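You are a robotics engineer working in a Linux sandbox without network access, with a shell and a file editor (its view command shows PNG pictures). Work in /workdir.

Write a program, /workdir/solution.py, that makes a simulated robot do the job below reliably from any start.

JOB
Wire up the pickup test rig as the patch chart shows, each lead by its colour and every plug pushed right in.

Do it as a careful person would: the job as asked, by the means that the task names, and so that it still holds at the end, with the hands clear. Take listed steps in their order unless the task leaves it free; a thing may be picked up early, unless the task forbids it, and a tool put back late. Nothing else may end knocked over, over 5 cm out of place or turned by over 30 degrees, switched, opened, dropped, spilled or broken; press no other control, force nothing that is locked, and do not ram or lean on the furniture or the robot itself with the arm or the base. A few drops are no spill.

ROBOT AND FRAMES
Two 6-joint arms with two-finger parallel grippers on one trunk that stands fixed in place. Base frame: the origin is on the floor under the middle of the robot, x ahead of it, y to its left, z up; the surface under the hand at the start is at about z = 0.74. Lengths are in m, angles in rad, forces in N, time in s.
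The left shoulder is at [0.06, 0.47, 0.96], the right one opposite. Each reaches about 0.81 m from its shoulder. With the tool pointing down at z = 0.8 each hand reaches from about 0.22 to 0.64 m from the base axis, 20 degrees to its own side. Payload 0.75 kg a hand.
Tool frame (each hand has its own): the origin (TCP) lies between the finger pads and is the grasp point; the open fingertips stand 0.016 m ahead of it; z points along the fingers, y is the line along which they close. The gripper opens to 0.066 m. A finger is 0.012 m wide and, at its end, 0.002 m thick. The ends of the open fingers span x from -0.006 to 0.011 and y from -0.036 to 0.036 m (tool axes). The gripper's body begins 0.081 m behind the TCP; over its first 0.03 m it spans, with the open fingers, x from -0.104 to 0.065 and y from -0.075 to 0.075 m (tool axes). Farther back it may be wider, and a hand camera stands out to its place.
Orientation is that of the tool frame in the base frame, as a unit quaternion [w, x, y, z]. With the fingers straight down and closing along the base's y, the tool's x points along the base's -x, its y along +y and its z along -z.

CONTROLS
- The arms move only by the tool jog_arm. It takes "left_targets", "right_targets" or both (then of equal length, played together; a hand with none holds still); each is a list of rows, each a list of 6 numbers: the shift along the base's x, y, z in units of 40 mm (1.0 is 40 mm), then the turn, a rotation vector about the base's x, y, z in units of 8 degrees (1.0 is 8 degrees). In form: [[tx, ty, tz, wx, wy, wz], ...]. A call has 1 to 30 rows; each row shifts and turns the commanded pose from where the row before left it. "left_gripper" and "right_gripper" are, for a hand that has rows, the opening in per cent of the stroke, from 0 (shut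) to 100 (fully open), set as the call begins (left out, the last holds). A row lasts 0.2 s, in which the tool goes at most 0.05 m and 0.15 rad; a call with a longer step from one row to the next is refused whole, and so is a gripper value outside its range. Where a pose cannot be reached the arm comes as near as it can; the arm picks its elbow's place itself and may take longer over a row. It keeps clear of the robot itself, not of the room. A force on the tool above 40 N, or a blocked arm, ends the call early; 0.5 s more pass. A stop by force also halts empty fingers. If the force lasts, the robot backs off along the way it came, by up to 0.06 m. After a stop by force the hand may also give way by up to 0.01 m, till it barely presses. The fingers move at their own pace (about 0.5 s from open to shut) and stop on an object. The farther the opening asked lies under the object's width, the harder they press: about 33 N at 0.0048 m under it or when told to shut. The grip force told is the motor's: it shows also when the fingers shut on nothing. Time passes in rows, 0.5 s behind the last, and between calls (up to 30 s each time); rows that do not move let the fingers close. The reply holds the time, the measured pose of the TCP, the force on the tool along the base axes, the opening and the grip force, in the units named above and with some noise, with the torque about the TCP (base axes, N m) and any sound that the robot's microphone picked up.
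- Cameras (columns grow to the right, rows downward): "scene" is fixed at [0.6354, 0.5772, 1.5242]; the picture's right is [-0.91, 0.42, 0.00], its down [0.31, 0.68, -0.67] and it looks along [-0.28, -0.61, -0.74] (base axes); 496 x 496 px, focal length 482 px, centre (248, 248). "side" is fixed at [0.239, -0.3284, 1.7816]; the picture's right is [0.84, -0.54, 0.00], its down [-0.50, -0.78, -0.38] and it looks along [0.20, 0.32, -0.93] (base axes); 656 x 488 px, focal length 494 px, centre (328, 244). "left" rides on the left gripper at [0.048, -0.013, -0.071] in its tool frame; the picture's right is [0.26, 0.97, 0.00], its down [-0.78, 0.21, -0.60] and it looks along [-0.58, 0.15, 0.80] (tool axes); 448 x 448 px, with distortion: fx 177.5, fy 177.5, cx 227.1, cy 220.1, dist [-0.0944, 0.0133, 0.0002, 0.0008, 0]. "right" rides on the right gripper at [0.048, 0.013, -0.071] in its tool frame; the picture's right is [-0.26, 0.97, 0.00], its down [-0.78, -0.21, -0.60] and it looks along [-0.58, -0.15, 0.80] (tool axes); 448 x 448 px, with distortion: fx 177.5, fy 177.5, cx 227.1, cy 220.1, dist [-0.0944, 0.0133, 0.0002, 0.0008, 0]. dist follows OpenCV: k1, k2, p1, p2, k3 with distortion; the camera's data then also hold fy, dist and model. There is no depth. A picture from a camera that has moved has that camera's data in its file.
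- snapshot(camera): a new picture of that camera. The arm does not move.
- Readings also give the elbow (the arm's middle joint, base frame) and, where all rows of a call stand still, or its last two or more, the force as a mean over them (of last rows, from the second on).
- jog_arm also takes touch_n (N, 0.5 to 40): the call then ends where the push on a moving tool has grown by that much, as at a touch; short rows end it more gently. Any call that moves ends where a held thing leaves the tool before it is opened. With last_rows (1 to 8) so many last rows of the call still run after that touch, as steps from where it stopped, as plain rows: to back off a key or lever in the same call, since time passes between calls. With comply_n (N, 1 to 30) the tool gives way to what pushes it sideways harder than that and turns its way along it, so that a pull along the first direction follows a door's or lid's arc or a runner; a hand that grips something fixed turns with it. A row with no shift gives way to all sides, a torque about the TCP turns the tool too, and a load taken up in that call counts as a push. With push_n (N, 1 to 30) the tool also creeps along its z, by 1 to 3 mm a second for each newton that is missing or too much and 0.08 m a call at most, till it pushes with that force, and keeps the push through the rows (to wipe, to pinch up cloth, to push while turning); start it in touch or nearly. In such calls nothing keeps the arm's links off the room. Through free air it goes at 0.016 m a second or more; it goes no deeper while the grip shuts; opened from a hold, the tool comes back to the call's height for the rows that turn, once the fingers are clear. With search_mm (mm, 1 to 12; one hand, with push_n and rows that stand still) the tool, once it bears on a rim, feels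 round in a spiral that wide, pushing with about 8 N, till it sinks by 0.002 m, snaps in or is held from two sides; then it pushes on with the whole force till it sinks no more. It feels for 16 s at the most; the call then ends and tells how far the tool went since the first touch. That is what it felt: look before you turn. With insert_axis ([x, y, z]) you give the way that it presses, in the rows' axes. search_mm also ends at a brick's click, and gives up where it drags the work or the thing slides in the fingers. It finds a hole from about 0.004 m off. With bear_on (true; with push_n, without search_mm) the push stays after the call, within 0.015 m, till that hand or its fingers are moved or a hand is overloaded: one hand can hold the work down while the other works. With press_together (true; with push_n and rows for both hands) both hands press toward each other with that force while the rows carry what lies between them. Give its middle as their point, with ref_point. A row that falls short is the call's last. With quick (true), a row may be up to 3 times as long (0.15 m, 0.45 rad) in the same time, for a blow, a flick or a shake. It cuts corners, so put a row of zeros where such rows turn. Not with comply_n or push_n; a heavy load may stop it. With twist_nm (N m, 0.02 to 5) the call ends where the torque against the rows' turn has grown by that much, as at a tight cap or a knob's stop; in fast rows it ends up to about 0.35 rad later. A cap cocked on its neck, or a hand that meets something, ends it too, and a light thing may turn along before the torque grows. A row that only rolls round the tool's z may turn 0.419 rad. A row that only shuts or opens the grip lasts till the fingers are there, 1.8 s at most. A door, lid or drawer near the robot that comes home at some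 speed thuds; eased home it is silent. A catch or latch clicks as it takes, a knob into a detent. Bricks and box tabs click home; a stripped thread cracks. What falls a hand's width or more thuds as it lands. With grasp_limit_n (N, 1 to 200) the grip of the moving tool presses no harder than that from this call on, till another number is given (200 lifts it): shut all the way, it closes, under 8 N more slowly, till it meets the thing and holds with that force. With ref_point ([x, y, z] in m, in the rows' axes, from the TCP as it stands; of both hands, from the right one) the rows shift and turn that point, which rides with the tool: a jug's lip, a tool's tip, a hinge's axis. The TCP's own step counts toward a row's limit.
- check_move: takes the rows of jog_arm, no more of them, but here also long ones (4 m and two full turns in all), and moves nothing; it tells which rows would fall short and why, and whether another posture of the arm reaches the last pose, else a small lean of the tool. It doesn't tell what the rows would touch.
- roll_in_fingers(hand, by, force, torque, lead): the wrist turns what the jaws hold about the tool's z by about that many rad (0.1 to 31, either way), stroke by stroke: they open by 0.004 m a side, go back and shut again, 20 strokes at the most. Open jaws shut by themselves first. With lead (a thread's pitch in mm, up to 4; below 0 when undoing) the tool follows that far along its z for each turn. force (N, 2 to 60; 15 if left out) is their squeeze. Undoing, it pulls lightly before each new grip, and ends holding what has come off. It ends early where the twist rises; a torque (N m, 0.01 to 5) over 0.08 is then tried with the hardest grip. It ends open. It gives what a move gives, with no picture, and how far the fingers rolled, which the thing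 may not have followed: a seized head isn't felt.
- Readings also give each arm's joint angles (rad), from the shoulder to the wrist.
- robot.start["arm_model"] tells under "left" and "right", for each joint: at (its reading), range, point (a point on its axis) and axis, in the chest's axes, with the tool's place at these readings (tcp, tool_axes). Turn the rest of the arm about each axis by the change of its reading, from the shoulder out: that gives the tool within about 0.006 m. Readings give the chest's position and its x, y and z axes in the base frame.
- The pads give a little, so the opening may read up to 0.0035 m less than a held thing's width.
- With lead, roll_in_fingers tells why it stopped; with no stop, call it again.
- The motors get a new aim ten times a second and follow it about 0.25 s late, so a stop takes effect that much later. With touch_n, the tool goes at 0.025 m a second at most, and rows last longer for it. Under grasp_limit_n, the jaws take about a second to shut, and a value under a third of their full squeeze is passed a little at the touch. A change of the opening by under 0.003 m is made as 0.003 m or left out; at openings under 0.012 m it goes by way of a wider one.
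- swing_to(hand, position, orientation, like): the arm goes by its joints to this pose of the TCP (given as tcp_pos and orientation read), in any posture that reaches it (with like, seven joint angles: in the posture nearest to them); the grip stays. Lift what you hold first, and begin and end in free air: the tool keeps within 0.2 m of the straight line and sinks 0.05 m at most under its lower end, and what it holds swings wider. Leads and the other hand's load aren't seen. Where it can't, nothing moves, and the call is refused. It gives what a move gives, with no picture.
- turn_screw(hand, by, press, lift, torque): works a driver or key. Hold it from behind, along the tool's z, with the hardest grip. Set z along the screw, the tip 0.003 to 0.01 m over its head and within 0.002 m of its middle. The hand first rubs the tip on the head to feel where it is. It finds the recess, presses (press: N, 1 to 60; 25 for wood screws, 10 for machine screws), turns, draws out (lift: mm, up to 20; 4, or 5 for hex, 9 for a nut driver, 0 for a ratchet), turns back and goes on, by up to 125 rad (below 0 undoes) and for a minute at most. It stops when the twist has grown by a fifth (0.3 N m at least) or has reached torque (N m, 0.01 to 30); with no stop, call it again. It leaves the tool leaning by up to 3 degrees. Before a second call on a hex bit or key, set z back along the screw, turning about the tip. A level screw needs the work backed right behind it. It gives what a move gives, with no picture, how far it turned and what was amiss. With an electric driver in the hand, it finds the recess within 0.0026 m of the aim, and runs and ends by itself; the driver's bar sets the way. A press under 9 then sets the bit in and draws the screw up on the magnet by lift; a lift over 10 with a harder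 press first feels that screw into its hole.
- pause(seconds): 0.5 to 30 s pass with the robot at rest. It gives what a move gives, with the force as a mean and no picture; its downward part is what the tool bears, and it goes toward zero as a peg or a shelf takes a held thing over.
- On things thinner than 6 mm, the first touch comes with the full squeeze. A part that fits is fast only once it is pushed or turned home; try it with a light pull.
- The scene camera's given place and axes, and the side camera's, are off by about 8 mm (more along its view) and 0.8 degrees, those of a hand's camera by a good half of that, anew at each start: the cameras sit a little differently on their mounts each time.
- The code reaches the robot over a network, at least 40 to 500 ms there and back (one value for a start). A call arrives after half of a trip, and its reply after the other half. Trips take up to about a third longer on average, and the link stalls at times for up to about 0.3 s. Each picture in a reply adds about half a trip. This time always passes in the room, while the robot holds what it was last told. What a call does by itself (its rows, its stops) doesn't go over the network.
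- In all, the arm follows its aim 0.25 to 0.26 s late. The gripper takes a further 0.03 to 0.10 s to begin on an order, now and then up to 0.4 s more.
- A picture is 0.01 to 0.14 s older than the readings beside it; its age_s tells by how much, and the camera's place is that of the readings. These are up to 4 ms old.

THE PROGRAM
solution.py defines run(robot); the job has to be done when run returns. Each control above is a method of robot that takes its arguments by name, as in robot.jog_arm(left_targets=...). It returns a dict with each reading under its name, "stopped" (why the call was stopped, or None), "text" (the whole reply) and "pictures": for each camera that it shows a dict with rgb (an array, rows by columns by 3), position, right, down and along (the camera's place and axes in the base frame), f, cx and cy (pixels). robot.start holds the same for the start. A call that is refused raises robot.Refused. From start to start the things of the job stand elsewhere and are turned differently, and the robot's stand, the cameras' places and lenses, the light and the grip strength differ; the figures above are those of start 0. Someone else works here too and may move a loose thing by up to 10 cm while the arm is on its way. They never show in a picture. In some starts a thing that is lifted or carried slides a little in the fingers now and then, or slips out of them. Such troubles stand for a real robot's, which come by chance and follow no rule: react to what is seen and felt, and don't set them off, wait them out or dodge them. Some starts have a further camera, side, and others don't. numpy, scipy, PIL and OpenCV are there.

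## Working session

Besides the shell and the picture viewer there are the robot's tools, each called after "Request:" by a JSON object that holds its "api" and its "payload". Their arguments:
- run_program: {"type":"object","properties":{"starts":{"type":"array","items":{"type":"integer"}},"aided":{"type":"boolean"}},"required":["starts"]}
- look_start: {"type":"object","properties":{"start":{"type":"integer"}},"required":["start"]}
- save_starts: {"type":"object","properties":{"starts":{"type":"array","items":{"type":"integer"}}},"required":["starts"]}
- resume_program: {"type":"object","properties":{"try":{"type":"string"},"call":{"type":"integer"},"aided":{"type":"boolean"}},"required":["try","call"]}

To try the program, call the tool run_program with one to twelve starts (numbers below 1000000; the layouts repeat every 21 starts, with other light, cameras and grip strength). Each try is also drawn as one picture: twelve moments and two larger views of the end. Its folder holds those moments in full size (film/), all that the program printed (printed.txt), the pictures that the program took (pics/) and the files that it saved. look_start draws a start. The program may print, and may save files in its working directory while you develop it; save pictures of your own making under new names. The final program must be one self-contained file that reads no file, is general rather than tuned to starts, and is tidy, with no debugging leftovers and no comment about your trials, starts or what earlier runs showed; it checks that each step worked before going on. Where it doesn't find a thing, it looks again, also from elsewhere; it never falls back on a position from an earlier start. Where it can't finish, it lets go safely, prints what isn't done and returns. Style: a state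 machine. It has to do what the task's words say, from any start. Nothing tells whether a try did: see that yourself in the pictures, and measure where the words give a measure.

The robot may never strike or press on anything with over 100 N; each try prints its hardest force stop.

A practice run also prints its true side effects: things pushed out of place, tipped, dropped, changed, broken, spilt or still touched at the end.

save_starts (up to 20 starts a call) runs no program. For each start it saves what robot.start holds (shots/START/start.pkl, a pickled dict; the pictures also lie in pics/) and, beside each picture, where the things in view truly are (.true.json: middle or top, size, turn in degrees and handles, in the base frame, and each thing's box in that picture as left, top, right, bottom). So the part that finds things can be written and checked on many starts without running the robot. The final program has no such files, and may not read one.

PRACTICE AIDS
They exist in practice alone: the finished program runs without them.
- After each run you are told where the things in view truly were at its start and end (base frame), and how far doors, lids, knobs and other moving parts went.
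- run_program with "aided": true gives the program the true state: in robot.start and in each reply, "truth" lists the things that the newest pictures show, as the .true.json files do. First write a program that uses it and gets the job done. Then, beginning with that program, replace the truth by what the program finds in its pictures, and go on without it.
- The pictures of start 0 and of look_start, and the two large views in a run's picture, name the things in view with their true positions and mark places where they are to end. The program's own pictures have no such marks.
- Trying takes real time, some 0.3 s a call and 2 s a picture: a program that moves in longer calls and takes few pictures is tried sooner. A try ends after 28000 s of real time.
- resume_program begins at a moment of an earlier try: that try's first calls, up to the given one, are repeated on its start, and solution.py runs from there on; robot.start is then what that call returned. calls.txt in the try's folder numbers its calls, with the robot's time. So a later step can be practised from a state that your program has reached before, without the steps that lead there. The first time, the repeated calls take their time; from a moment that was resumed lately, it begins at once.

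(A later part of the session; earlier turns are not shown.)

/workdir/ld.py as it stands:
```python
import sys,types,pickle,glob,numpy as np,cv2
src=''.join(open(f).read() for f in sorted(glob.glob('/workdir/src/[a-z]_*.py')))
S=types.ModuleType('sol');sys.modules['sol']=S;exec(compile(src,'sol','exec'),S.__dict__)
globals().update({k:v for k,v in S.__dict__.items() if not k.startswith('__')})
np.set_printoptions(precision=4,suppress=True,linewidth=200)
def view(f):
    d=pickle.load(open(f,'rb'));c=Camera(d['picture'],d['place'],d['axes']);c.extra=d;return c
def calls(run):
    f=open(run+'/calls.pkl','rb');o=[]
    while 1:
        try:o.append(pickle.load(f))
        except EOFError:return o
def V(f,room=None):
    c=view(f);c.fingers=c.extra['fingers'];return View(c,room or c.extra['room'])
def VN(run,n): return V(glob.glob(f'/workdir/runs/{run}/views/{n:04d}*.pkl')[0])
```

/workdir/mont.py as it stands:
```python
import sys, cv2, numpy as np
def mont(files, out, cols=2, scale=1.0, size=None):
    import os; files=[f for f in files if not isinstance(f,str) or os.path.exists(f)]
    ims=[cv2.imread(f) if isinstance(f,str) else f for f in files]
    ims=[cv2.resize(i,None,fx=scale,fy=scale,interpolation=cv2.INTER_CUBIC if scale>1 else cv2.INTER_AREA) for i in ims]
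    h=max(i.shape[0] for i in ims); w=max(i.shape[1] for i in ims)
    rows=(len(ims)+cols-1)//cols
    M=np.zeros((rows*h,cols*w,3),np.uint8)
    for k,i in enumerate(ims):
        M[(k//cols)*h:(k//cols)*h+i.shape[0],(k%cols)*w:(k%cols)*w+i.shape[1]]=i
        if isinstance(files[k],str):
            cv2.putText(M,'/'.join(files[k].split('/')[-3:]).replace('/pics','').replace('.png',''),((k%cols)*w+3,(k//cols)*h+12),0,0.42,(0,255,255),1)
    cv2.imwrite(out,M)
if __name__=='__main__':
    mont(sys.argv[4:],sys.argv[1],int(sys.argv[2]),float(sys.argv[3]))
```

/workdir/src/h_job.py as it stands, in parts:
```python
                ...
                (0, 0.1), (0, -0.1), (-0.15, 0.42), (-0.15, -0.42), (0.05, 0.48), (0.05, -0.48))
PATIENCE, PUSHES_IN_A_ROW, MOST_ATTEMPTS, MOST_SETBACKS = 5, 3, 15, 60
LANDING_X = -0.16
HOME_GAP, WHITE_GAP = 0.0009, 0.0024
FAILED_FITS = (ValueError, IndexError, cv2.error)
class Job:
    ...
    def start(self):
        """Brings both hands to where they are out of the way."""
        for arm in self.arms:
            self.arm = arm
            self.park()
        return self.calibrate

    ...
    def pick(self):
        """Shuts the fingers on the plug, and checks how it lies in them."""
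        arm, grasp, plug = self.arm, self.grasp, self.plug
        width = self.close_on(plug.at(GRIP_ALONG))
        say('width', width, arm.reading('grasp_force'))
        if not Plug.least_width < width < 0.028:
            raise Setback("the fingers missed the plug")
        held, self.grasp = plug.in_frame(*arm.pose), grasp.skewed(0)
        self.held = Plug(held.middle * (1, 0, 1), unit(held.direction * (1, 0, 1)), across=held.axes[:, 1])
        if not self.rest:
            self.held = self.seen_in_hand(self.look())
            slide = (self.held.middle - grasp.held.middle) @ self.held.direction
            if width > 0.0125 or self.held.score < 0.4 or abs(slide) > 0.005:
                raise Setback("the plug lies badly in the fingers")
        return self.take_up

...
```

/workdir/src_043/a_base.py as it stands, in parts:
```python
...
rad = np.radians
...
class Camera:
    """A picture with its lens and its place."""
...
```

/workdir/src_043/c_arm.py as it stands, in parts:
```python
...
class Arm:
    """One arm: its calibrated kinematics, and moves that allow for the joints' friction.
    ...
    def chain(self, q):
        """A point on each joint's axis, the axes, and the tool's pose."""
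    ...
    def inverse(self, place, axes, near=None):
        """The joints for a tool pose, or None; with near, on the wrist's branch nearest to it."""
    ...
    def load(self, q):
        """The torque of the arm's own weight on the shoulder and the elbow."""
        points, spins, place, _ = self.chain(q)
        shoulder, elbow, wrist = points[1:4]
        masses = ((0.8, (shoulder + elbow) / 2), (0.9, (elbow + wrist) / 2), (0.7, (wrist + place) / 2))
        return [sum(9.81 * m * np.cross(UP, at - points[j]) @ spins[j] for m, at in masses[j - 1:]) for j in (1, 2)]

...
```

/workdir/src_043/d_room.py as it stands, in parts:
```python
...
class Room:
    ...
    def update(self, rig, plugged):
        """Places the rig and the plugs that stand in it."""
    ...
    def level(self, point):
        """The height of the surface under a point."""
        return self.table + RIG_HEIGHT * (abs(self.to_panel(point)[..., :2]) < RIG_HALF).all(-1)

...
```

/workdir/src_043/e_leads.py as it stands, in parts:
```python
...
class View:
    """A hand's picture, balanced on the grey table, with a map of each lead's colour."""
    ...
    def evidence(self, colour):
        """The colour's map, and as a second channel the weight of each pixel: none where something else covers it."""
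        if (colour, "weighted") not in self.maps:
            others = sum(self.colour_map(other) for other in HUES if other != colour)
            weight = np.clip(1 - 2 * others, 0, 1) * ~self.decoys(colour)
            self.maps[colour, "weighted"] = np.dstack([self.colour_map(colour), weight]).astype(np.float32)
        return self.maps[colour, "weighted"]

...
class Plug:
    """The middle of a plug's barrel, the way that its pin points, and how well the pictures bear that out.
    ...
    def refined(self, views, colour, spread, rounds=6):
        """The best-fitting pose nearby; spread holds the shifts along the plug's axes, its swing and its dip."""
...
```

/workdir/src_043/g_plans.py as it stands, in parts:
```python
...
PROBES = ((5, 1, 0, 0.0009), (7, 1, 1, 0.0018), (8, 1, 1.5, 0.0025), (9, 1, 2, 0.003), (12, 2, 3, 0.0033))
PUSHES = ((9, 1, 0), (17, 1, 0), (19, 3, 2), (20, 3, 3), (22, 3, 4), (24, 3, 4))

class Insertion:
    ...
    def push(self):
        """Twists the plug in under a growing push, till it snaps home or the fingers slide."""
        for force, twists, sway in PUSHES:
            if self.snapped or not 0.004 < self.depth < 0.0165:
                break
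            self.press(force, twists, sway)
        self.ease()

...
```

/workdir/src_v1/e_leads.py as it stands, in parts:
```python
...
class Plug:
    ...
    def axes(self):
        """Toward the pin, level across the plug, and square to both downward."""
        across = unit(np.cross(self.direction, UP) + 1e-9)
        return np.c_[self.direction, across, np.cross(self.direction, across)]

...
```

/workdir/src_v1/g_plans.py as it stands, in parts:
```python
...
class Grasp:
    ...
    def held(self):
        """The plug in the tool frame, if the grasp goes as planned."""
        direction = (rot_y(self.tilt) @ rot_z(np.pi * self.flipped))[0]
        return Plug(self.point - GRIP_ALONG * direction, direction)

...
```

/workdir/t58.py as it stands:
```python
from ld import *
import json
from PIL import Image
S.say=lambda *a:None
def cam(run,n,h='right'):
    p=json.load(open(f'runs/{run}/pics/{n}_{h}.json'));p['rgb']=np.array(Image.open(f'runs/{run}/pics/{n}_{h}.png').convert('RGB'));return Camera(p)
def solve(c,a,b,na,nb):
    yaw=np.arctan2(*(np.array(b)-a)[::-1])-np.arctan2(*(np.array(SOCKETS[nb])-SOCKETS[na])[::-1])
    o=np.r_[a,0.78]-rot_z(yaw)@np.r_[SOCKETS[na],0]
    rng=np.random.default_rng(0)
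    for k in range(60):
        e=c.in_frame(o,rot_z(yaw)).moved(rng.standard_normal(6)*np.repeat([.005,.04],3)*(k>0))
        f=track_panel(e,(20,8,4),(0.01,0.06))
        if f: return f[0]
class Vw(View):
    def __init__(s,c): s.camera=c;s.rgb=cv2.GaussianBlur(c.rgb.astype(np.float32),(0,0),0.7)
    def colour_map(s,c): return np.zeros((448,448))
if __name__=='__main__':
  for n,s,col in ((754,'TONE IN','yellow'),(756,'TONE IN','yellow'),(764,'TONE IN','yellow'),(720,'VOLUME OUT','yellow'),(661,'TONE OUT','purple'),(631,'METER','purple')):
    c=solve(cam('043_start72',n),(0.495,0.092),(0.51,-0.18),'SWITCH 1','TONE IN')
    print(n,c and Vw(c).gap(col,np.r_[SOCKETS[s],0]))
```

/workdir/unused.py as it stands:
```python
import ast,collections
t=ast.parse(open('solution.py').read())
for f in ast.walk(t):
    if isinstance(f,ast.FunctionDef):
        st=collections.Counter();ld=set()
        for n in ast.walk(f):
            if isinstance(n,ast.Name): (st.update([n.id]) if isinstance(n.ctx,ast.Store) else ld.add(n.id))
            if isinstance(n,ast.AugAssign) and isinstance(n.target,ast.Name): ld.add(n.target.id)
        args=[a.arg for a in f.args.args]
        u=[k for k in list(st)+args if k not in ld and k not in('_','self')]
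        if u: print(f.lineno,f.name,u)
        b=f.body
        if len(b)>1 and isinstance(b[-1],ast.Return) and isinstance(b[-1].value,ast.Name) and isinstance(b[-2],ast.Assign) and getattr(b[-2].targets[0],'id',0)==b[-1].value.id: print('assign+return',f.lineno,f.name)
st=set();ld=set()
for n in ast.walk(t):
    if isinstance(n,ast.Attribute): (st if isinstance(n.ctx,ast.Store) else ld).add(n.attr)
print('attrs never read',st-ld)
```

```bash
cd /workdir; python3 - <<'E'
p='src/g_plans.py';s=open(p).read()
s=s.replace('''        """Twists the plug in under a growing push, till it snaps home or the fingers slide."""
        for force, twists, sway in PUSHES:
            if self.snapped or not 0.004 < self.depth < 0.0165:
''','''        """Twists the plug in under a growing push, till it has snapped and had a firm push, or the fingers slide."""
        for force, twists, sway in PUSHES:
            if (self.snapped and force > FIRM_PUSH) or not 0.004 < self.depth < 0.0165:
''').replace("PUSHES = ((9, 1, 0), (17, 1, 0),","FIRM_PUSH = 17\nPUSHES = ((9, 1, 0), (FIRM_PUSH, 1, 0),")
open(p,'w').write(s)
p='src/h_job.py';s=open(p).read()
s=s.replace("HOME_GAP, WHITE_GAP = 0.0009, 0.0024","HOME_GAP, WHITE_GAP = 0.0006, 0.0024")
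open(p,'w').write(s)
E
cat > t59.py <<'E'
from t58 import *
from copy import deepcopy
fs=[f for f in sorted(glob.glob('runs/039_start57/views/*white_pick*.pkl'))];print(fs)
for f in fs[::-1]:
    c0=view(f)
    if abs(c0.axes[:,0]@c0.extra['pose'][1][:,0]+0.26)<0.1: break
room=deepcopy(c0.extra['room']);print(f,room.plugged)
room.update(np.r_[room.origin,room.yaw],{'NECK':'red','SWITCH 1':'red','SWITCH 2':'white'})
ims=[]
for n in (297,316,344,222):
    c=solve(cam('043_start75',n),(0.362,0.044),(0.386,-0.227),'SWITCH 1','TONE IN')
    if c is None:
        # carry over from the picture before
        m={297:291,316:310,344:338}[n];a=cam('043_start75',m);b=cam('043_start75',n);ca=solve(a,(0.362,0.044),(0.386,-0.227),'SWITCH 1','TONE IN')
        if ca is None: print(n,'none');continue
        R=ca.axes@a.axes.T;c=Camera(b.picture,ca.place+R@(b.place-a.place),R@b.axes)
    c=Camera(c.picture,room.origin+room.axes@c.place,room.axes@c.axes)
    R=c.axes@c0.axes.T;T=lambda p:c.place+(p-c0.place)@R.T
    c.fingers=[T(x) for x in c0.extra['fingers']]
    v=View(c,room);place,axes=T(c0.extra['pose'][0]),R@c0.extra['pose'][1]
    out=[]
    for tilt in np.arange(20,75,8):
        d=axes@np.array([-np.cos(rad(90-tilt)),0,np.sin(rad(90-tilt))])
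        p=Plug(place+d*0.004,d).refined([v],'white',(0.004,0.001,0.002,0.03,0.03));out.append((int(tilt),round(float(p.score),2),np.round((p.middle-place)@axes*1000,1).tolist()))
    print(n,out)
    e=v.evidence('white');im=c.rgb[...,::-1]
    ims.append(np.vstack([cv2.resize(x[120:280,150:310],None,fx=2,fy=2) for x in (im,np.dstack([e[...,0],e[...,0],np.maximum(e[...,0],0.5*(1-e[...,1]))])*255)]).astype(np.uint8))
cv2.imwrite('/tmp/a.png',np.hstack(ims))
E
timeout 150 python3 t59.py; grep -h "inhand" runs/039_start*/log.txt | wc -l
```

```text
['runs/039_start57/views/0188_white_pick.pkl', 'runs/039_start57/views/0223_white_pick.pkl']
runs/039_start57/views/0223_white_pick.pkl {'NECK': 'red', 'SWITCH 1': 'red', 'SWITCH 2': 'white'}
297 none
316 none
344 none
314
Traceback (most recent call last):
  File "/workdir/t59.py", line 14, in <module>
    m={297:291,316:310,344:338}[n];a=cam('043_start75',m);b=cam('043_start75',n);ca=solve(a,(0.362,0.044),(0.386,-0.227),'SWITCH 1','TONE IN')
      ~~~~~~~~~~~~~~~~~~~~~~~~~^^^
KeyError: 222
```

View /tmp/a.png

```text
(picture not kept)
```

```bash
cd /workdir; python3 - <<'E'
s=open('t59.py').read()
a=s.index("    c=solve(cam('043_start75',n)");b=s.index("    c=Camera(c.picture,room.origin")
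s=s[:a]+"""    b=cam('043_start75',n);R=CA.axes@A.axes.T;c=Camera(b.picture,CA.place+R@(b.place-A.place),R@b.axes)
"""+s[b:]
s=s.replace("ims=[]\nfor n in (297,316,344,222)","""for m in (338,354,329,304):
    A=cam('043_start75',m);CA=solve(A,(0.362,0.044),(0.386,-0.227),'SWITCH 1','TONE IN')
    if CA: break
print(m)
ims=[]\nfor n in (297,316,344,218)""")
open('t59.py','w').write(s)
E
timeout 150 python3 t59.py
```

```text
['runs/039_start57/views/0188_white_pick.pkl', 'runs/039_start57/views/0223_white_pick.pkl']
runs/039_start57/views/0223_white_pick.pkl {'NECK': 'red', 'SWITCH 1': 'red', 'SWITCH 2': 'white'}
354
297 [(20, 0.0, [-1.0, 0.4, 4.7]), (28, 0.0, [-1.6, 0.2, 4.6]), (36, 0.0, [-2.2, 0.1, 4.3]), (44, 0.0, [-2.7, -0.0, 4.0]), (52, 0.0, [-3.3, -0.0, 3.5]), (60, 0.0, [-3.7, -0.1, 3.1]), (68, 0.0, [-2.7, -0.2, 2.4])]
316 [(20, 0.0, [-1.1, 0.5, 4.7]), (28, 0.0, [-1.6, 0.3, 4.5]), (36, 0.0, [-2.2, 0.1, 4.3]), (44, 0.0, [-2.7, 0.0, 4.0]), (52, 0.0, [-3.3, -0.0, 3.5]), (60, 0.0, [-3.7, -0.1, 3.1]), (68, 0.0, [-4.1, -0.1, 2.5])]
344 [(20, 0.0, [-0.9, -0.1, 4.7]), (28, 0.0, [-1.5, -0.1, 4.6]), (36, 0.0, [-2.2, -0.1, 4.3]), (44, 0.0, [-2.7, -0.2, 4.0]), (52, 0.0, [-3.3, -0.2, 3.5]), (60, 0.0, [-3.7, -0.2, 3.0]), (68, 0.0, [-4.1, -0.2, 2.5])]
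218 [(20, 0.01, [-2.0, -0.0, 5.2]), (28, 0.0, [-2.2, -0.1, 4.9]), (36, 0.0, [-4.1, 0.1, 4.2]), (44, 0.07, [1.0, 0.2, 2.8]), (52, 0.4, [6.6, 3.7, -1.0]), (60, 0.43, [5.3, 2.9, 4.0]), (68, 0.36, [4.0, 2.2, 7.4])]
```

View /tmp/a.png

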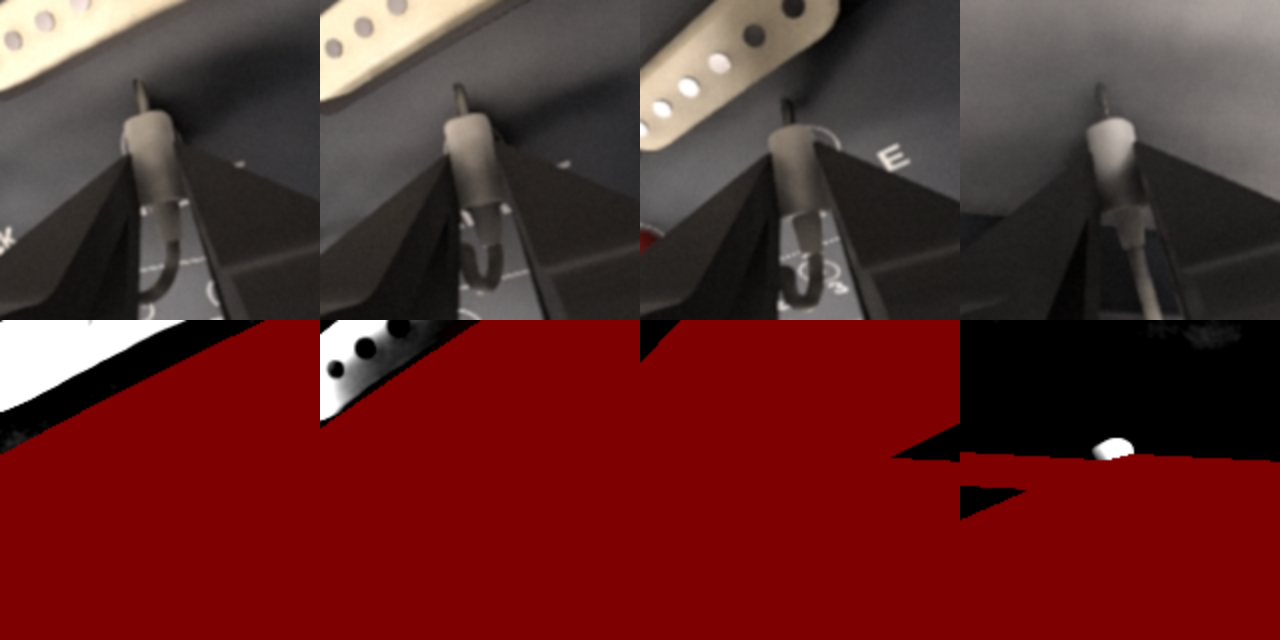

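```bash
cd /workdir; python3 - <<'E'
p='src/h_job.py';s=open(p).read()
s=s.replace('''            if width > 0.0125 or self.held.score < 0.4 or abs(slide) > 0.005:
''','''            masked = self.colour == "white" and self.room.level(plug.middle) > self.room.table
            if width > 0.0125 or (self.held.score < 0.4 and not masked) or abs(slide) > 0.005:
''').replace('''"""Shuts the fingers on the plug, and checks how it lies in them."""''','''"""Shuts the fingers on the plug, and checks how it lies in them; the rig's white parts mask a white one."""''')
s=s.replace("MOST_SETBACKS = 5, 3, 15, 60","MOST_SETBACKS = 5, 3, 20, 60")
open(p,'w').write(s)
E
grep -n "blocked\|passed" runs/043_start75/calls.txt | cut -c1-150; sed -n 1,151p src/d_room.py; grep -l "blocked" runs/03*/calls.txt runs/03*/log.txt runs/04*/printed.txt 2>/dev/null
```

```text
# ---------------------------------------------------------------- the room

class Boxes:
    """Named boxes, each given by its middle, its axes and its half sizes."""

    def __init__(self):
        self.boxes = {}

    def put(self, name, middle, axes, half):
        self.boxes[name] = np.asarray(middle, float), axes, np.asarray(half, float)

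    def distance(self, points, without=()):
        """How far each point is from the nearest box; below zero inside one."""
        boxes = [box for name, box in self.boxes.items() if name not in without]
        if not boxes:
            return np.ones(len(points))
        middles, axes, halves = (np.array(column) for column in zip(*boxes))
        beyond = abs((points - middles[:, None]) @ axes) - halves[:, None]
        return (norm(np.maximum(beyond, 0), axis=-1) + np.minimum(beyond.max(-1), 0)).min(0)

    def corners(self, name):
        middle, axes, half = self.boxes[name]
        return middle + (np.array(list(product((-1, 1), repeat=3))) * half) @ axes.T


LOOP_REACH = 0.125


class Room:
    """What the hands have to keep clear of: hard things, and the space where plugged-in cords stand."""

    def __init__(self, table):
        self.hard, self.soft = Boxes(), Boxes()
        self.hard.put("stand", (-0.2, 0, 0.79), np.eye(3), (0.375, 0.7, 0.05))
        for side in (-1, 1):
            self.hard.put(f"wall {side}", (0.6, 0.71 * side, 1), np.eye(3), (0.42, 0.1, 0.5))
        self.update(np.array([0.5, -0.07, table + RIG_HEIGHT, 0.0]), {})

    def update(self, rig, plugged):
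        """Places the rig and the plugs that stand in it."""
        self.origin, self.axes, self.yaw, self.table = rig[:3], rot_z(rig[3]), rig[3], rig[2] - RIG_HEIGHT
        self.plugged = plugged
        self.loops = [(self.socket(a) + self.socket(b)) / 2 + 0.034 * UP
                      for a, b in combinations(plugged, 2) if plugged[a] == plugged[b]]
        self.hard.put("table", (0.6, 0, self.table - 0.1), np.eye(3), (1, 1, 0.1))
        self.hard.put("rig", self.to_base((0, 0, -RIG_HEIGHT / 2)), self.axes, (*RIG_HALF, RIG_HEIGHT / 2))
        self.hard.put("pickups", self.to_base((0.07, 0, 0.009)), self.axes, (0.022, 0.185, 0.009))
        for number, place in enumerate(TRIMMERS):
            self.hard.put(f"trimmer {number}", self.to_base((*place, 0.003)), self.axes, (0.005, 0.005, 0.003))
        for name in SOCKETS:
            self.hard.boxes.pop(name, None)
            self.soft.boxes.pop(name, None)
            if name in plugged:
                self.hard.put(name, self.socket(name) + 0.02 * UP, self.axes, (0.006, 0.006, 0.02))
                self.soft.put(name, self.socket(name) + 0.06 * UP, self.axes, (0.03, 0.03, 0.06))

    def add_chart(self, place, axes):
        """The chart's leaning board, the upright leg behind it, and the flat foot under both."""
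        yaw = np.arctan2(axes[1, 0], axes[0, 0])
        self.hard.put("chart", place - axes @ (0.008, 0, 0.02), axes, (0.155, 0.215, 0.025))
        self.hard.put("chart leg", place + 0.105 * heading(yaw), rot_z(yaw), (0.02, 0.215, CHART_MIDDLE_HEIGHT))
        self.hard.put("foot", np.r_[place[:2], self.table] + 0.02 * heading(yaw), rot_z(yaw), (0.1, 0.213, 0.001))

    def with_plug(self, socket, colour):
        """The room as it will be with one more plug in."""
        room = deepcopy(self)
        room.update(np.r_[self.origin, self.yaw], {**self.plugged, socket: colour})
        return room

    def to_base(self, point):
        return self.origin + np.asarray(point) @ self.axes.T

    def to_panel(self, point):
        return (point - self.origin) @ self.axes

    def socket(self, name):
        return self.to_base((*SOCKETS[name], 0))

    def level(self, point):
        """The height of the surface under a point."""
        return self.table + RIG_HEIGHT * (abs(self.to_panel(point)[..., :2]) < RIG_HALF).all(-1)

    def clearance(self, arm, q, width, without=(), cargo=()):
        centres, radii = arm.spheres(q, width, cargo)
        return (self.hard.distance(centres, without) - radii).min()

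    def intrusion(self, arm, q, width, without=()):
        """How deep the hand is among the cords, summed over its spheres."""
        centres, radii = arm.spheres(q, width)
        return np.maximum(radii - self.soft.distance(centres, without), 0).sum()

    def snag(self, arm, q):
        """How far the hand's camera or motor, which can hook a cord, is within or under a plugged lead's loop."""
        place, axes = arm.forward(q)
        hooks = place + np.array([(0.054, 0.013 * arm.side, -0.079), (-0.1, 0, -0.111)]) @ axes.T
        offsets = [np.maximum((hook - loop) * (1, 1, 2), (-1, -1, 0)) for hook, loop in product(hooks, self.loops)]
        return max(LOOP_REACH - min(map(norm, offsets), default=1), 0)

    def in_sight(self, eye, target):
        return self.hard.distance(np.linspace(eye, target, 30)[:-2], SOCKETS).min() > 0

    def route(self, arm, start, goal, width, step, cargo=(), allowed=None):
        """The best of some paths that rise, cross over and come down again, or None."""
        p0, p1 = arm.forward(start)[0], arm.forward(goal)[0]
        least = min(self.clearance(arm, q, width, (), cargo) for q in (start, goal))
        routes = []
        for rise in (None, 0.0, 0.025, 0.05, 0.09, 0.14, 0.2):
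            stops = [start, goal]
            if rise is not None:
                height = max(p0[2], p1[2]) + rise
                stops[1:1] = [arm.placed(q, np.r_[p[:2], height]) for q, p in ((start, p0), (goal, p1))]
            if any(arm.slack(q) < -0.05 for q in stops[1:-1]):
                continue
            legs = [(a, b) for a, b in zip(stops, stops[1:]) if abs(a - b).max() > 1e-3]
            path = [q for a, b in legs for q in arm.blend(a, b, step)] or [goal]
            if allowed and not all(allowed(q) for q in path):
                continue
            if min(self.clearance(arm, q, width, (), cargo) for q in path) >= min(least - 0.002, 0.012):
                intrusion = sum(self.intrusion(arm, q, width) for q in path)
                routes.append((len(path) + 40 * intrusion, path))
                if intrusion == 0:
                    break
        return min(routes, key=lambda route: route[0])[1] if routes else None

    def viewpoint(self, arm, target, distances, slant_cost=None):
        """Joints from which the hand's camera has a free view of target, or None.

        slant_cost rates the direction from target to the camera.
        """
        here, poses = arm.joints, []
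        slants = [UP] + [unit(UP + lean * heading(k * np.pi / 4)) for lean in (0.3, 0.6, 1.0) for k in range(8)]
        for distance, slant in product(distances, slants):
            eye = target + distance * slant
            cost = 8 * distance + (slant_cost(slant) if slant_cost else 2 * (1 - slant[2]))
            if not self.in_sight(eye, target):
                continue
            for k in range(12):
                across = unit(np.cross(slant, heading(k * np.pi / 6)))
                axes = np.c_[np.cross(across, -slant), across, -slant] @ rot_y(0.2)
                q = arm.inverse(eye - axes @ arm.mount[0], axes)
                if arm.slack(q) > 0.15:
                    poses.append((cost + 0.25 * norm(q - here), q))
        best_cost, best = np.inf, None
        for cost, q in sorted(poses, key=lambda pose: pose[0]):
            if cost > best_cost:
                break
            if self.clearance(arm, q, STROKE) > 0.02 and norm(arm.forward(q)[0] - target) > 0.05:
                cost += 10 * self.intrusion(arm, q, STROKE) + 30 * self.snag(arm, q)
                if cost < best_cost:
                    best_cost, best = cost, q
        return best
runs/043_start75/printed.txt
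```

View /workdir/runs/043_start75/film/09_1320s.png

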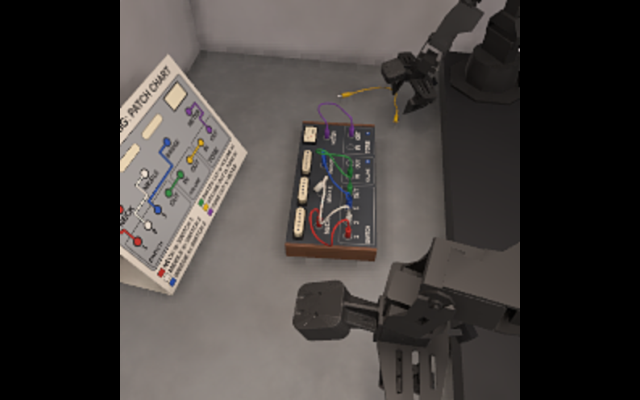

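```bash
cd /workdir; sed -n '/^class Arm/,/def look/p' src/c_arm.py | head -230; grep -n "^HAND\|^SPHERES\|_SPHERES" -A8 src/c_arm.py | head -50; awk '$2>=1225 && $2<=1345' runs/043_start75/calls.txt | cut -c1-60 | tr '\n' ';'; sed -n '/def stops_at/,/return stops/p' src/h_job.py
```

```text
class Arm:
    """One arm: its calibrated kinematics, and moves that allow for the joints' friction.

    Joint vectors and poses are the true ones, that is the readings with the offsets added.
    """

    def __init__(self, link, name):
        self.link, self.name = link, name
        model = link.reading["arm_model"][name]
        self.side = np.sign(model["axis"][0][2])
        self.shoulder = np.array(model["point"][1]) + np.round(link.reading["chest position"], 2)
        self.limits = np.delete(model["range"], 2, 0).T
        self.offsets, self.mount_error = np.zeros(6), np.zeros(6)
        self.lag, self.aim, self.sent, self.trail = np.zeros(6), None, None, []
        self.pin_error = np.array([-0.0004, 0, 0.0004])
        place, axes = self.read_pose()
        camera = Camera(link.reading["pictures"][name]).in_frame(place, axes)
        self.mount = camera.place, camera.axes

    def chain(self, q):
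        """A point on each joint's axis, the axes, and the tool's pose."""
        waist = rot_z(self.side * q[0])
        upper = waist @ rot_y(q[1])
        elbow = self.shoulder + upper @ UPPER_ARM
        fore = upper @ rot_y(q[2])
        wrist = elbow + fore[:, 2] * FOREARM
        rolled = fore @ rot_z(self.side * q[3])
        axes = rolled @ rot_y(q[4]) @ rot_z(self.side * q[5])
        points = np.array([self.shoulder, self.shoulder, elbow, wrist, wrist, wrist])
        spins = np.array([self.side * UP, waist[:, 1], waist[:, 1],
                          self.side * fore[:, 2], rolled[:, 1], self.side * axes[:, 2]])
        return points, spins, wrist + axes[:, 2] * HAND, axes

    def forward(self, q):
        return self.chain(q)[2:]

    def jacobian(self, q):
        points, spins, place, _ = self.chain(q)
        return np.c_[np.cross(spins, place - points), spins].T

    def inverse(self, place, axes, near=None):
        """The joints for a tool pose, or None; with near, on the wrist's branch nearest to it."""
        reach = place - axes[:, 2] * HAND - self.shoulder
        upper, crook = norm(UPPER_ARM), np.arctan2(UPPER_ARM[0], UPPER_ARM[2])
        cosine = (reach @ reach - upper ** 2 - FOREARM ** 2) / (2 * upper * FOREARM)
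        if abs(cosine) > 1:
            return None
        waist, bend = np.arctan2(reach[1], reach[0]), np.arccos(cosine)
        lift = np.arctan2(norm(reach[:2]), reach[2]) - np.arctan2(FOREARM * np.sin(bend), upper + FOREARM * cosine)
        m = (rot_z(waist) @ rot_y(lift + bend)).T @ axes
        q = np.array([self.side * waist, lift - crook, bend + crook, self.side * np.arctan2(m[1, 2], m[0, 2]),
                      np.arccos(np.clip(m[2, 2], -1, 1)), self.side * np.arctan2(m[2, 1], -m[2, 0])])
        if near is None:
            return q
        flipped = np.r_[q[:3], q[3] + np.pi, -q[4], q[5] + np.pi]
        return min((near + wrap(each - near) for each in (q, flipped)), key=lambda each: norm(each - near))

    def slack(self, q):
        """How far the joints are from their stops, the stretched arm and the straight wrist."""
        if q is None:
            return -1.0
        return min((q - self.limits[0]).min(), (self.limits[1] - q).min(), q[2] - 0.4, abs(q[4]) - 0.1)

    def reading(self, what):
        return self.link.reading[f"{self.name}_{what}"]

    def read_pose(self):
        quaternion = np.roll(self.reading("orientation"), -1)
        return np.array(self.reading("tcp_pos")), Rotation.from_quat(quaternion).as_matrix()

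    def read_joints(self, pose=None):
        """The joint readings, sharpened by the steadier reading of the tool's pose."""
        q = raw = np.delete(self.reading("joint angles"), 2)
        place, axes = pose or self.read_pose()
        weights = np.repeat([5.0, 0.3], 3)
        for _ in range(2):
            at, turned = self.forward(q)
            jacobian = self.jacobian(q) * weights[:, None]
            error = np.r_[place - at, rotvec(axes @ turned.T)] * weights
            q = q + np.linalg.solve(jacobian.T @ jacobian + np.eye(6), jacobian.T @ error + raw - q)
        return q

    @property
    def joints(self):
        return self.read_joints() + self.offsets

    @property
    def pose(self):
        return self.forward(self.joints)

    def camera_pose(self, q, mount_error=None):
        error = self.mount_error if mount_error is None else mount_error
        place, axes = self.forward(q)
        return place + axes @ (self.mount[0] + error[:3]), axes @ rot(error[3:]) @ self.mount[1]

    def look(self):
590 1231.6 s jog_arm;591 1231.8 s snapshot;592 1236.7 s jog_arm;593 1236.9 s snapshot;594 1238.2 s jog_arm;595 1240.2 s jog_arm;596 1242.2 s jog_arm;597 1244.2 s jog_arm;598 1245.7 s jog_arm;599 1247.3 s jog_arm;600 1248.5 s jog_arm;601 1252.0 s jog_arm;602 1256.9 s jog_arm;603 1259.1 s jog_arm;604 1260.9 s jog_arm;605 1262.5 s jog_arm;606 1264.3 s jog_arm;607 1269.4 s jog_arm;608 1272.8 s jog_arm;609 1273.1 s snapshot;610 1277.1 s jog_arm;611 1277.2 s snapshot;612 1283.5 s jog_arm;613 1283.6 s snapshot;614 1286.7 s jog_arm;615 1286.8 s snapshot;616 1288.2 s jog_arm;617 1290.2 s jog_arm;618 1291.6 s jog_arm;619 1293.2 s jog_arm;620 1294.4 s jog_arm;621 1298.2 s jog_arm;622 1302.6 s jog_arm;623 1305.0 s jog_arm;624 1307.2 s jog_arm;625 1309.1 s jog_arm;626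 1310.5 s jog_arm;627 1312.3 s jog_arm;628 1314.5 s jog_arm;629 1314.6 s snapshot;630 1320.2 s jog_arm;631 1320.4 s snapshot;632 1326.4 s jog_arm;633 1326.6 s snapshot;634 1327.8 s jog_arm;635 1329.9 s jog_arm;636 1331.9 s jog_arm;637 1333.3 s jog_arm;638 1335.0 s jog_arm;639 1335.1 s snapshot;640 1336.5 s jog_arm;641 1341.4 s jog_arm;642 1344.2 s jog_arm;    def stops_at(self, points, goal):
        """Joints that bring the held plug to these points, one after the other, on its way to the joints of goal."""
        arm, stops = self.arm, [goal]
        here, axes = arm.joints, arm.forward(goal)[1]
        for point in points[::-1]:
            turns = [rot_z(k * np.pi / 12) @ each for k in range(24) for each in (axes, arm.pose[1])]
            for nearer in (0, 0.03, 0.06, 0.1):
                spot = point + nearer * unit(arm.shoulder - point)
                poses = [arm.inverse(spot - turned @ self.held.middle, turned) for turned in turns]
                poses = [q for q in poses if arm.slack(q) > 0.1 and self.room.clearance(arm, q, 0.012) > 0.012]
                if poses:
                    stops.insert(0, min(poses, key=lambda q: norm(q - stops[0]) ** 2 + 0.3 * norm(q - here) ** 2))
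                    break
        return stops[:-1]
```

```bash
cd /workdir; sed -n '/def spheres/,/^    def [a-z_]*(self, [a-r]/p' src/c_arm.py | head -30; sed -n 1,30p src/c_arm.py; cat > t60.py <<'E'
from ld import *
import json
cs=calls('runs/039_start57');print(type(cs[0]),cs[0].keys() if isinstance(cs[0],dict) else [type(x) for x in cs[0]])
st=pickle.load(open(glob.glob('shots/*/start.pkl')[0],'rb'))
class L: reading=st
a=Arm(L,'right');print(a.shoulder,a.limits)
for n in sorted(int(f.split('/')[-1][:3]) for f in glob.glob('runs/043_start75/pics/*_right.json')):
    if 640<n<700:
        p=json.load(open(f'runs/043_start75/pics/{n}_right.json'));ax=np.array([p['right'],p['down'],p['along']]).T
        axes=ax@a.mount[1].T;place=np.array(p['position'])-axes@a.mount[0];q=a.inverse(place,axes);print(n,place,q,a.chain(q)[0][2])
E
python3 t60.py
```

```text
    def spheres(self, q, width, cargo=()):
        """Centres and radii of spheres that cover the hand, the forearm and the cargo, given in the tool frame."""
        points, _, place, axes = self.chain(q)
        hand = np.vstack([hand_spheres(round(width, 3), self.side), *cargo])
        forearm = np.linspace(points[3], points[2], 6)[1:]
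        return np.r_[place + hand[:, :3] @ axes.T, forearm], np.r_[hand[:, 3], [0.04] * 5]


class Approach:
    """A straight way in for a point of the tool, starting back behind its goal.

    The hand swivels a little about that point on the way, so that no joint sticks. The way then repeats
    closely, and each pass aims off by what the one before it missed.
    """

    def __init__(self, arm, axes, point, back):
# ---------------------------------------------------------------- the arms

UPPER_ARM = np.array([0.0596, 0.0, 0.3])
FOREARM, HAND = 0.3, 0.1997
ROW_SHIFT, ROW_TURN = 0.04, rad(8)
JOINT_STIFFNESS = np.array([43.0, 265.0, 227.0, 30.0, 65.0, 10.0])
STROKE = 0.066


class Setback(Exception):
    """A step did not go as planned."""


class HardStop(Setback):
    """Something has held the hand back."""


def finger_sections():
    """Along a finger: z in the tool frame, half its breadth and its thickness."""
    z = np.array([0.015, 0.007, -0.002, -0.013, -0.025, -0.038, -0.052, -0.066])
    return z, np.interp(-z, [-0.016, 0.038, 0.052], [0.006, 0.027, 0.02]), np.minimum(0.002 + 0.44 * (0.015 - z), 0.026)


@lru_cache(None)
def hand_spheres(width, side):
    """Rows of x, y, z and radius in the tool frame, with a margin that grows from the fingertips back."""
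    rows = [(k * (half - thick / 2), sign * (width + thick) / 2, z, thick / 2 + 0.07 * (0.015 - z))
            for z, half, thick in zip(*finger_sections()) for k in (-1, 0, 1) for sign in (-1, 1)]
    rows += [(0, y, -0.083, 0.027) for y in np.linspace(-0.06, 0.06, 7)]
    rows += [(x, y, z, 0.023) for x, z in ((-0.098, -0.111), (-0.078, -0.122)) for y in (-0.012, 0.012)]
<class 'tuple'> [<class 'int'>, <class 'str'>, <class 'dict'>, <class 'dict'>]
[ 0.06 -0.47  0.96] [[-3.0543 -1.8151  0.0349 -3.0543 -1.8326 -3.0543]
 [ 3.0543  1.2217  3.1067  3.0543  2.1991  3.0543]]
643 [ 0.3548 -0.2527  0.842 ] [ 0.9227  0.1709  2.4581 -1.6911  0.5514  2.3779] [ 0.1263 -0.3825  1.2455]
667 [ 0.3013 -0.0847  0.8287] [0.9345 0.57   1.5464 0.1959 1.1104 0.8146] [ 0.186  -0.2994  1.1804]
669 [ 0.2609 -0.0558  0.8073] [ 1.1675  1.016   0.8788 -0.1153  1.8383  2.0597] [ 0.1724 -0.2066  1.0674]
671 [ 0.2601 -0.0971  0.825 ] [ 1.0809  0.2932  2.1012 -0.0154  0.3594  0.5705] [ 0.1276 -0.3431  1.23  ]
673 [ 0.2523 -0.0637  0.7894] [ 1.1694  0.7238  1.4195 -0.0972  1.2351  1.6627] [ 0.1551 -0.246   1.1453]
687 [ 0.2935 -0.3728  0.8474] [ 0.3787 -0.0216  2.3889  0.0274  0.8244  2.4266] [ 0.1093 -0.4504  1.2612]
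690 [ 0.2824 -0.3676  0.8116] [ 0.6339 -0.0351  2.6674 -0.7489  0.3706  0.7421] [ 0.0995 -0.441   1.2619]
692 [ 0.2848 -0.4135  0.7779] [-0.3621  0.3779  2.5616  1.1177  0.8296  0.2351] [ 0.2153 -0.5288  1.2168]
698 [ 0.2883 -0.3982  0.7496] [-0.2881  0.4996  2.5534  1.3013  0.7681  0.0729] [ 0.248  -0.5257  1.1948]
```

```bash
cd /workdir; cat > t60.py <<'E'
from ld import *
E=[]
for r in sorted(glob.glob('runs/039_start*'))+sorted(glob.glob('runs/037_start*'))[:6]:
    try: cs=calls(r)
    except Exception as e: continue
    for n,c,a,rep in cs:
        for s in ('left','right'):
            if s+'_elbow' in rep: E.append((*rep[s+'_elbow'],int(r[-2:]),n))
E=np.array(E);print(len(E))
b=E[E[:,0]<0.2];b=b[np.argsort(-abs(b[:,1]))];_,i=np.unique(b[:,3]*2+(b[:,1]>0),return_index=True);print(b[np.sort(i)][:16]);print(E[np.argsort(E[:,0])[:5]])
print([(t,(abs(b[:,1])>t).mean()) for t in (.5,.55,.58,.6)])
E
timeout 100 python3 t60.py; python3 mont.py /tmp/m.png 2 1.3 runs/043_start75/pics/000_scene.png runs/043_start75/pics/000_side.png
```

```text
18288
[[ -0.0071  -0.5641   1.2428  62.     436.    ]
 [ -0.0171  -0.5601   1.2419  35.     426.    ]
 [ -0.009   -0.5111   1.2549  64.     153.    ]
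 [ -0.0382  -0.5071   1.2469  68.     120.    ]
 [  0.0081  -0.506    1.2589  57.     358.    ]
 [  0.0111  -0.5051   1.2601  36.     332.    ]
 [ -0.0388  -0.5049   1.2469  67.     151.    ]
 [  0.0438  -0.5      1.2639  60.     593.    ]
 [  0.0409   0.4992   1.2641  34.      72.    ]
 [  0.0369   0.498    1.2641  67.      74.    ]
 [  0.0482  -0.4971   1.264   33.     450.    ]
 [  0.0281  -0.4929   1.2631  58.     346.    ]
 [ -0.0399  -0.49     1.248   66.     167.    ]
 [ -0.0489  -0.4892   1.2451  38.     205.    ]
 [  0.044    0.488    1.2649  37.      60.    ]
 [  0.0521   0.4869   1.265   63.      60.    ]]
[[ -0.0499  -0.5007   1.2438  57.     190.    ]
 [ -0.0489  -0.4892   1.2451  38.     205.    ]
 [ -0.0452  -0.4689   1.247   61.     124.    ]
 [ -0.043   -0.486    1.2468  62.     126.    ]
 [ -0.0399  -0.49     1.248   66.     167.    ]]
[(0.5, np.float64(0.0009407337723424271)), (0.55, np.float64(0.00015678896205707118)), (0.58, np.float64(0.0)), (0.6, np.float64(0.0))]
```

View /tmp/m.png

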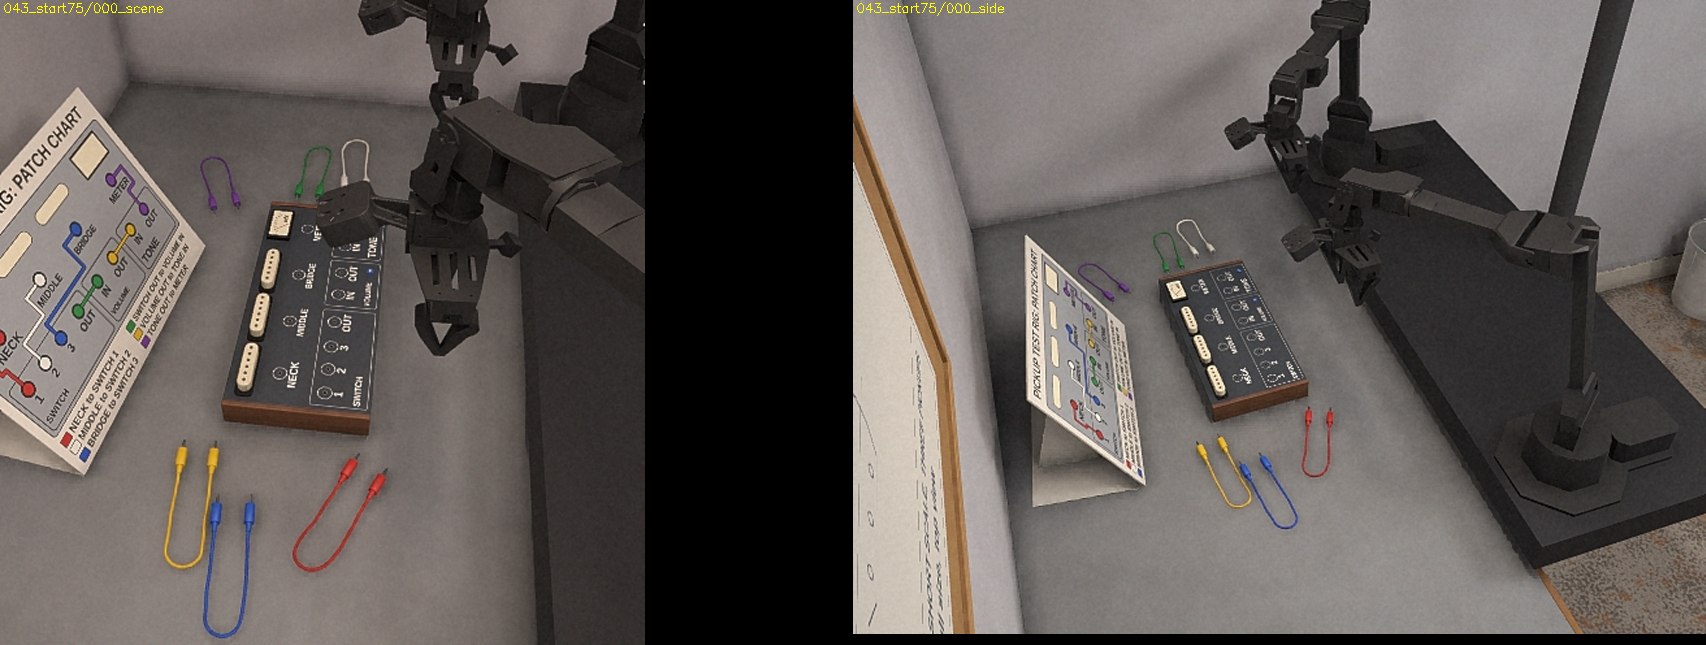

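```bash
cd /workdir; sed -i 's/(0.6, 0.71 \* side, 1), np.eye(3), (0.42, 0.1, 0.5))/(0.22, 0.71 * side, 1), np.eye(3), (0.8, 0.1, 0.5))/' src/d_room.py; python3 final.py; python3 undef.py solution.py; python3 unused.py; awk 'length>120' solution.py; diff final_043.py solution.py; python3 -c "import solution"; cp solution.py final_044.py; rm -rf src_044; cp -r src src_044
```

```text
2266 lines; longest 120
undefined set()
self attrs set()
unused [] set() set()
attrs never read set()
723c723
<             self.hard.put(f"wall {side}", (0.6, 0.71 * side, 1), np.eye(3), (0.42, 0.1, 0.5))
---
>             self.hard.put(f"wall {side}", (0.22, 0.71 * side, 1), np.eye(3), (0.8, 0.1, 0.5))
1467c1467,1468
< PUSHES = ((9, 1, 0), (17, 1, 0), (19, 3, 2), (20, 3, 3), (22, 3, 4), (24, 3, 4))
---
> FIRM_PUSH = 17
> PUSHES = ((9, 1, 0), (FIRM_PUSH, 1, 0), (19, 3, 2), (20, 3, 3), (22, 3, 4), (24, 3, 4))
1566c1567
<         """Twists the plug in under a growing push, till it snaps home or the fingers slide."""
---
>         """Twists the plug in under a growing push, till it has snapped and had a firm push, or the fingers slide."""
1568c1569
<             if self.snapped or not 0.004 < self.depth < 0.0165:
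---
>             if (self.snapped and force > FIRM_PUSH) or not 0.004 < self.depth < 0.0165:
1595c1596
< PATIENCE, PUSHES_IN_A_ROW, MOST_ATTEMPTS, MOST_SETBACKS = 5, 3, 15, 60
---
> PATIENCE, PUSHES_IN_A_ROW, MOST_ATTEMPTS, MOST_SETBACKS = 5, 3, 20, 60
1597c1598
< HOME_GAP, WHITE_GAP = 0.0009, 0.0024
---
> HOME_GAP, WHITE_GAP = 0.0006, 0.0024
2060c2061
<         """Shuts the fingers on the plug, and checks how it lies in them."""
---
>         """Shuts the fingers on the plug, and checks how it lies in them; the rig's white parts mask a white one."""
2070c2071,2072
<             if width > 0.0125 or self.held.score < 0.4 or abs(slide) > 0.005:
---
>             masked = self.colour == "white" and self.room.level(plug.middle) > self.room.table
>             if width > 0.0125 or (self.held.score < 0.4 and not masked) or abs(slide) > 0.005:
```

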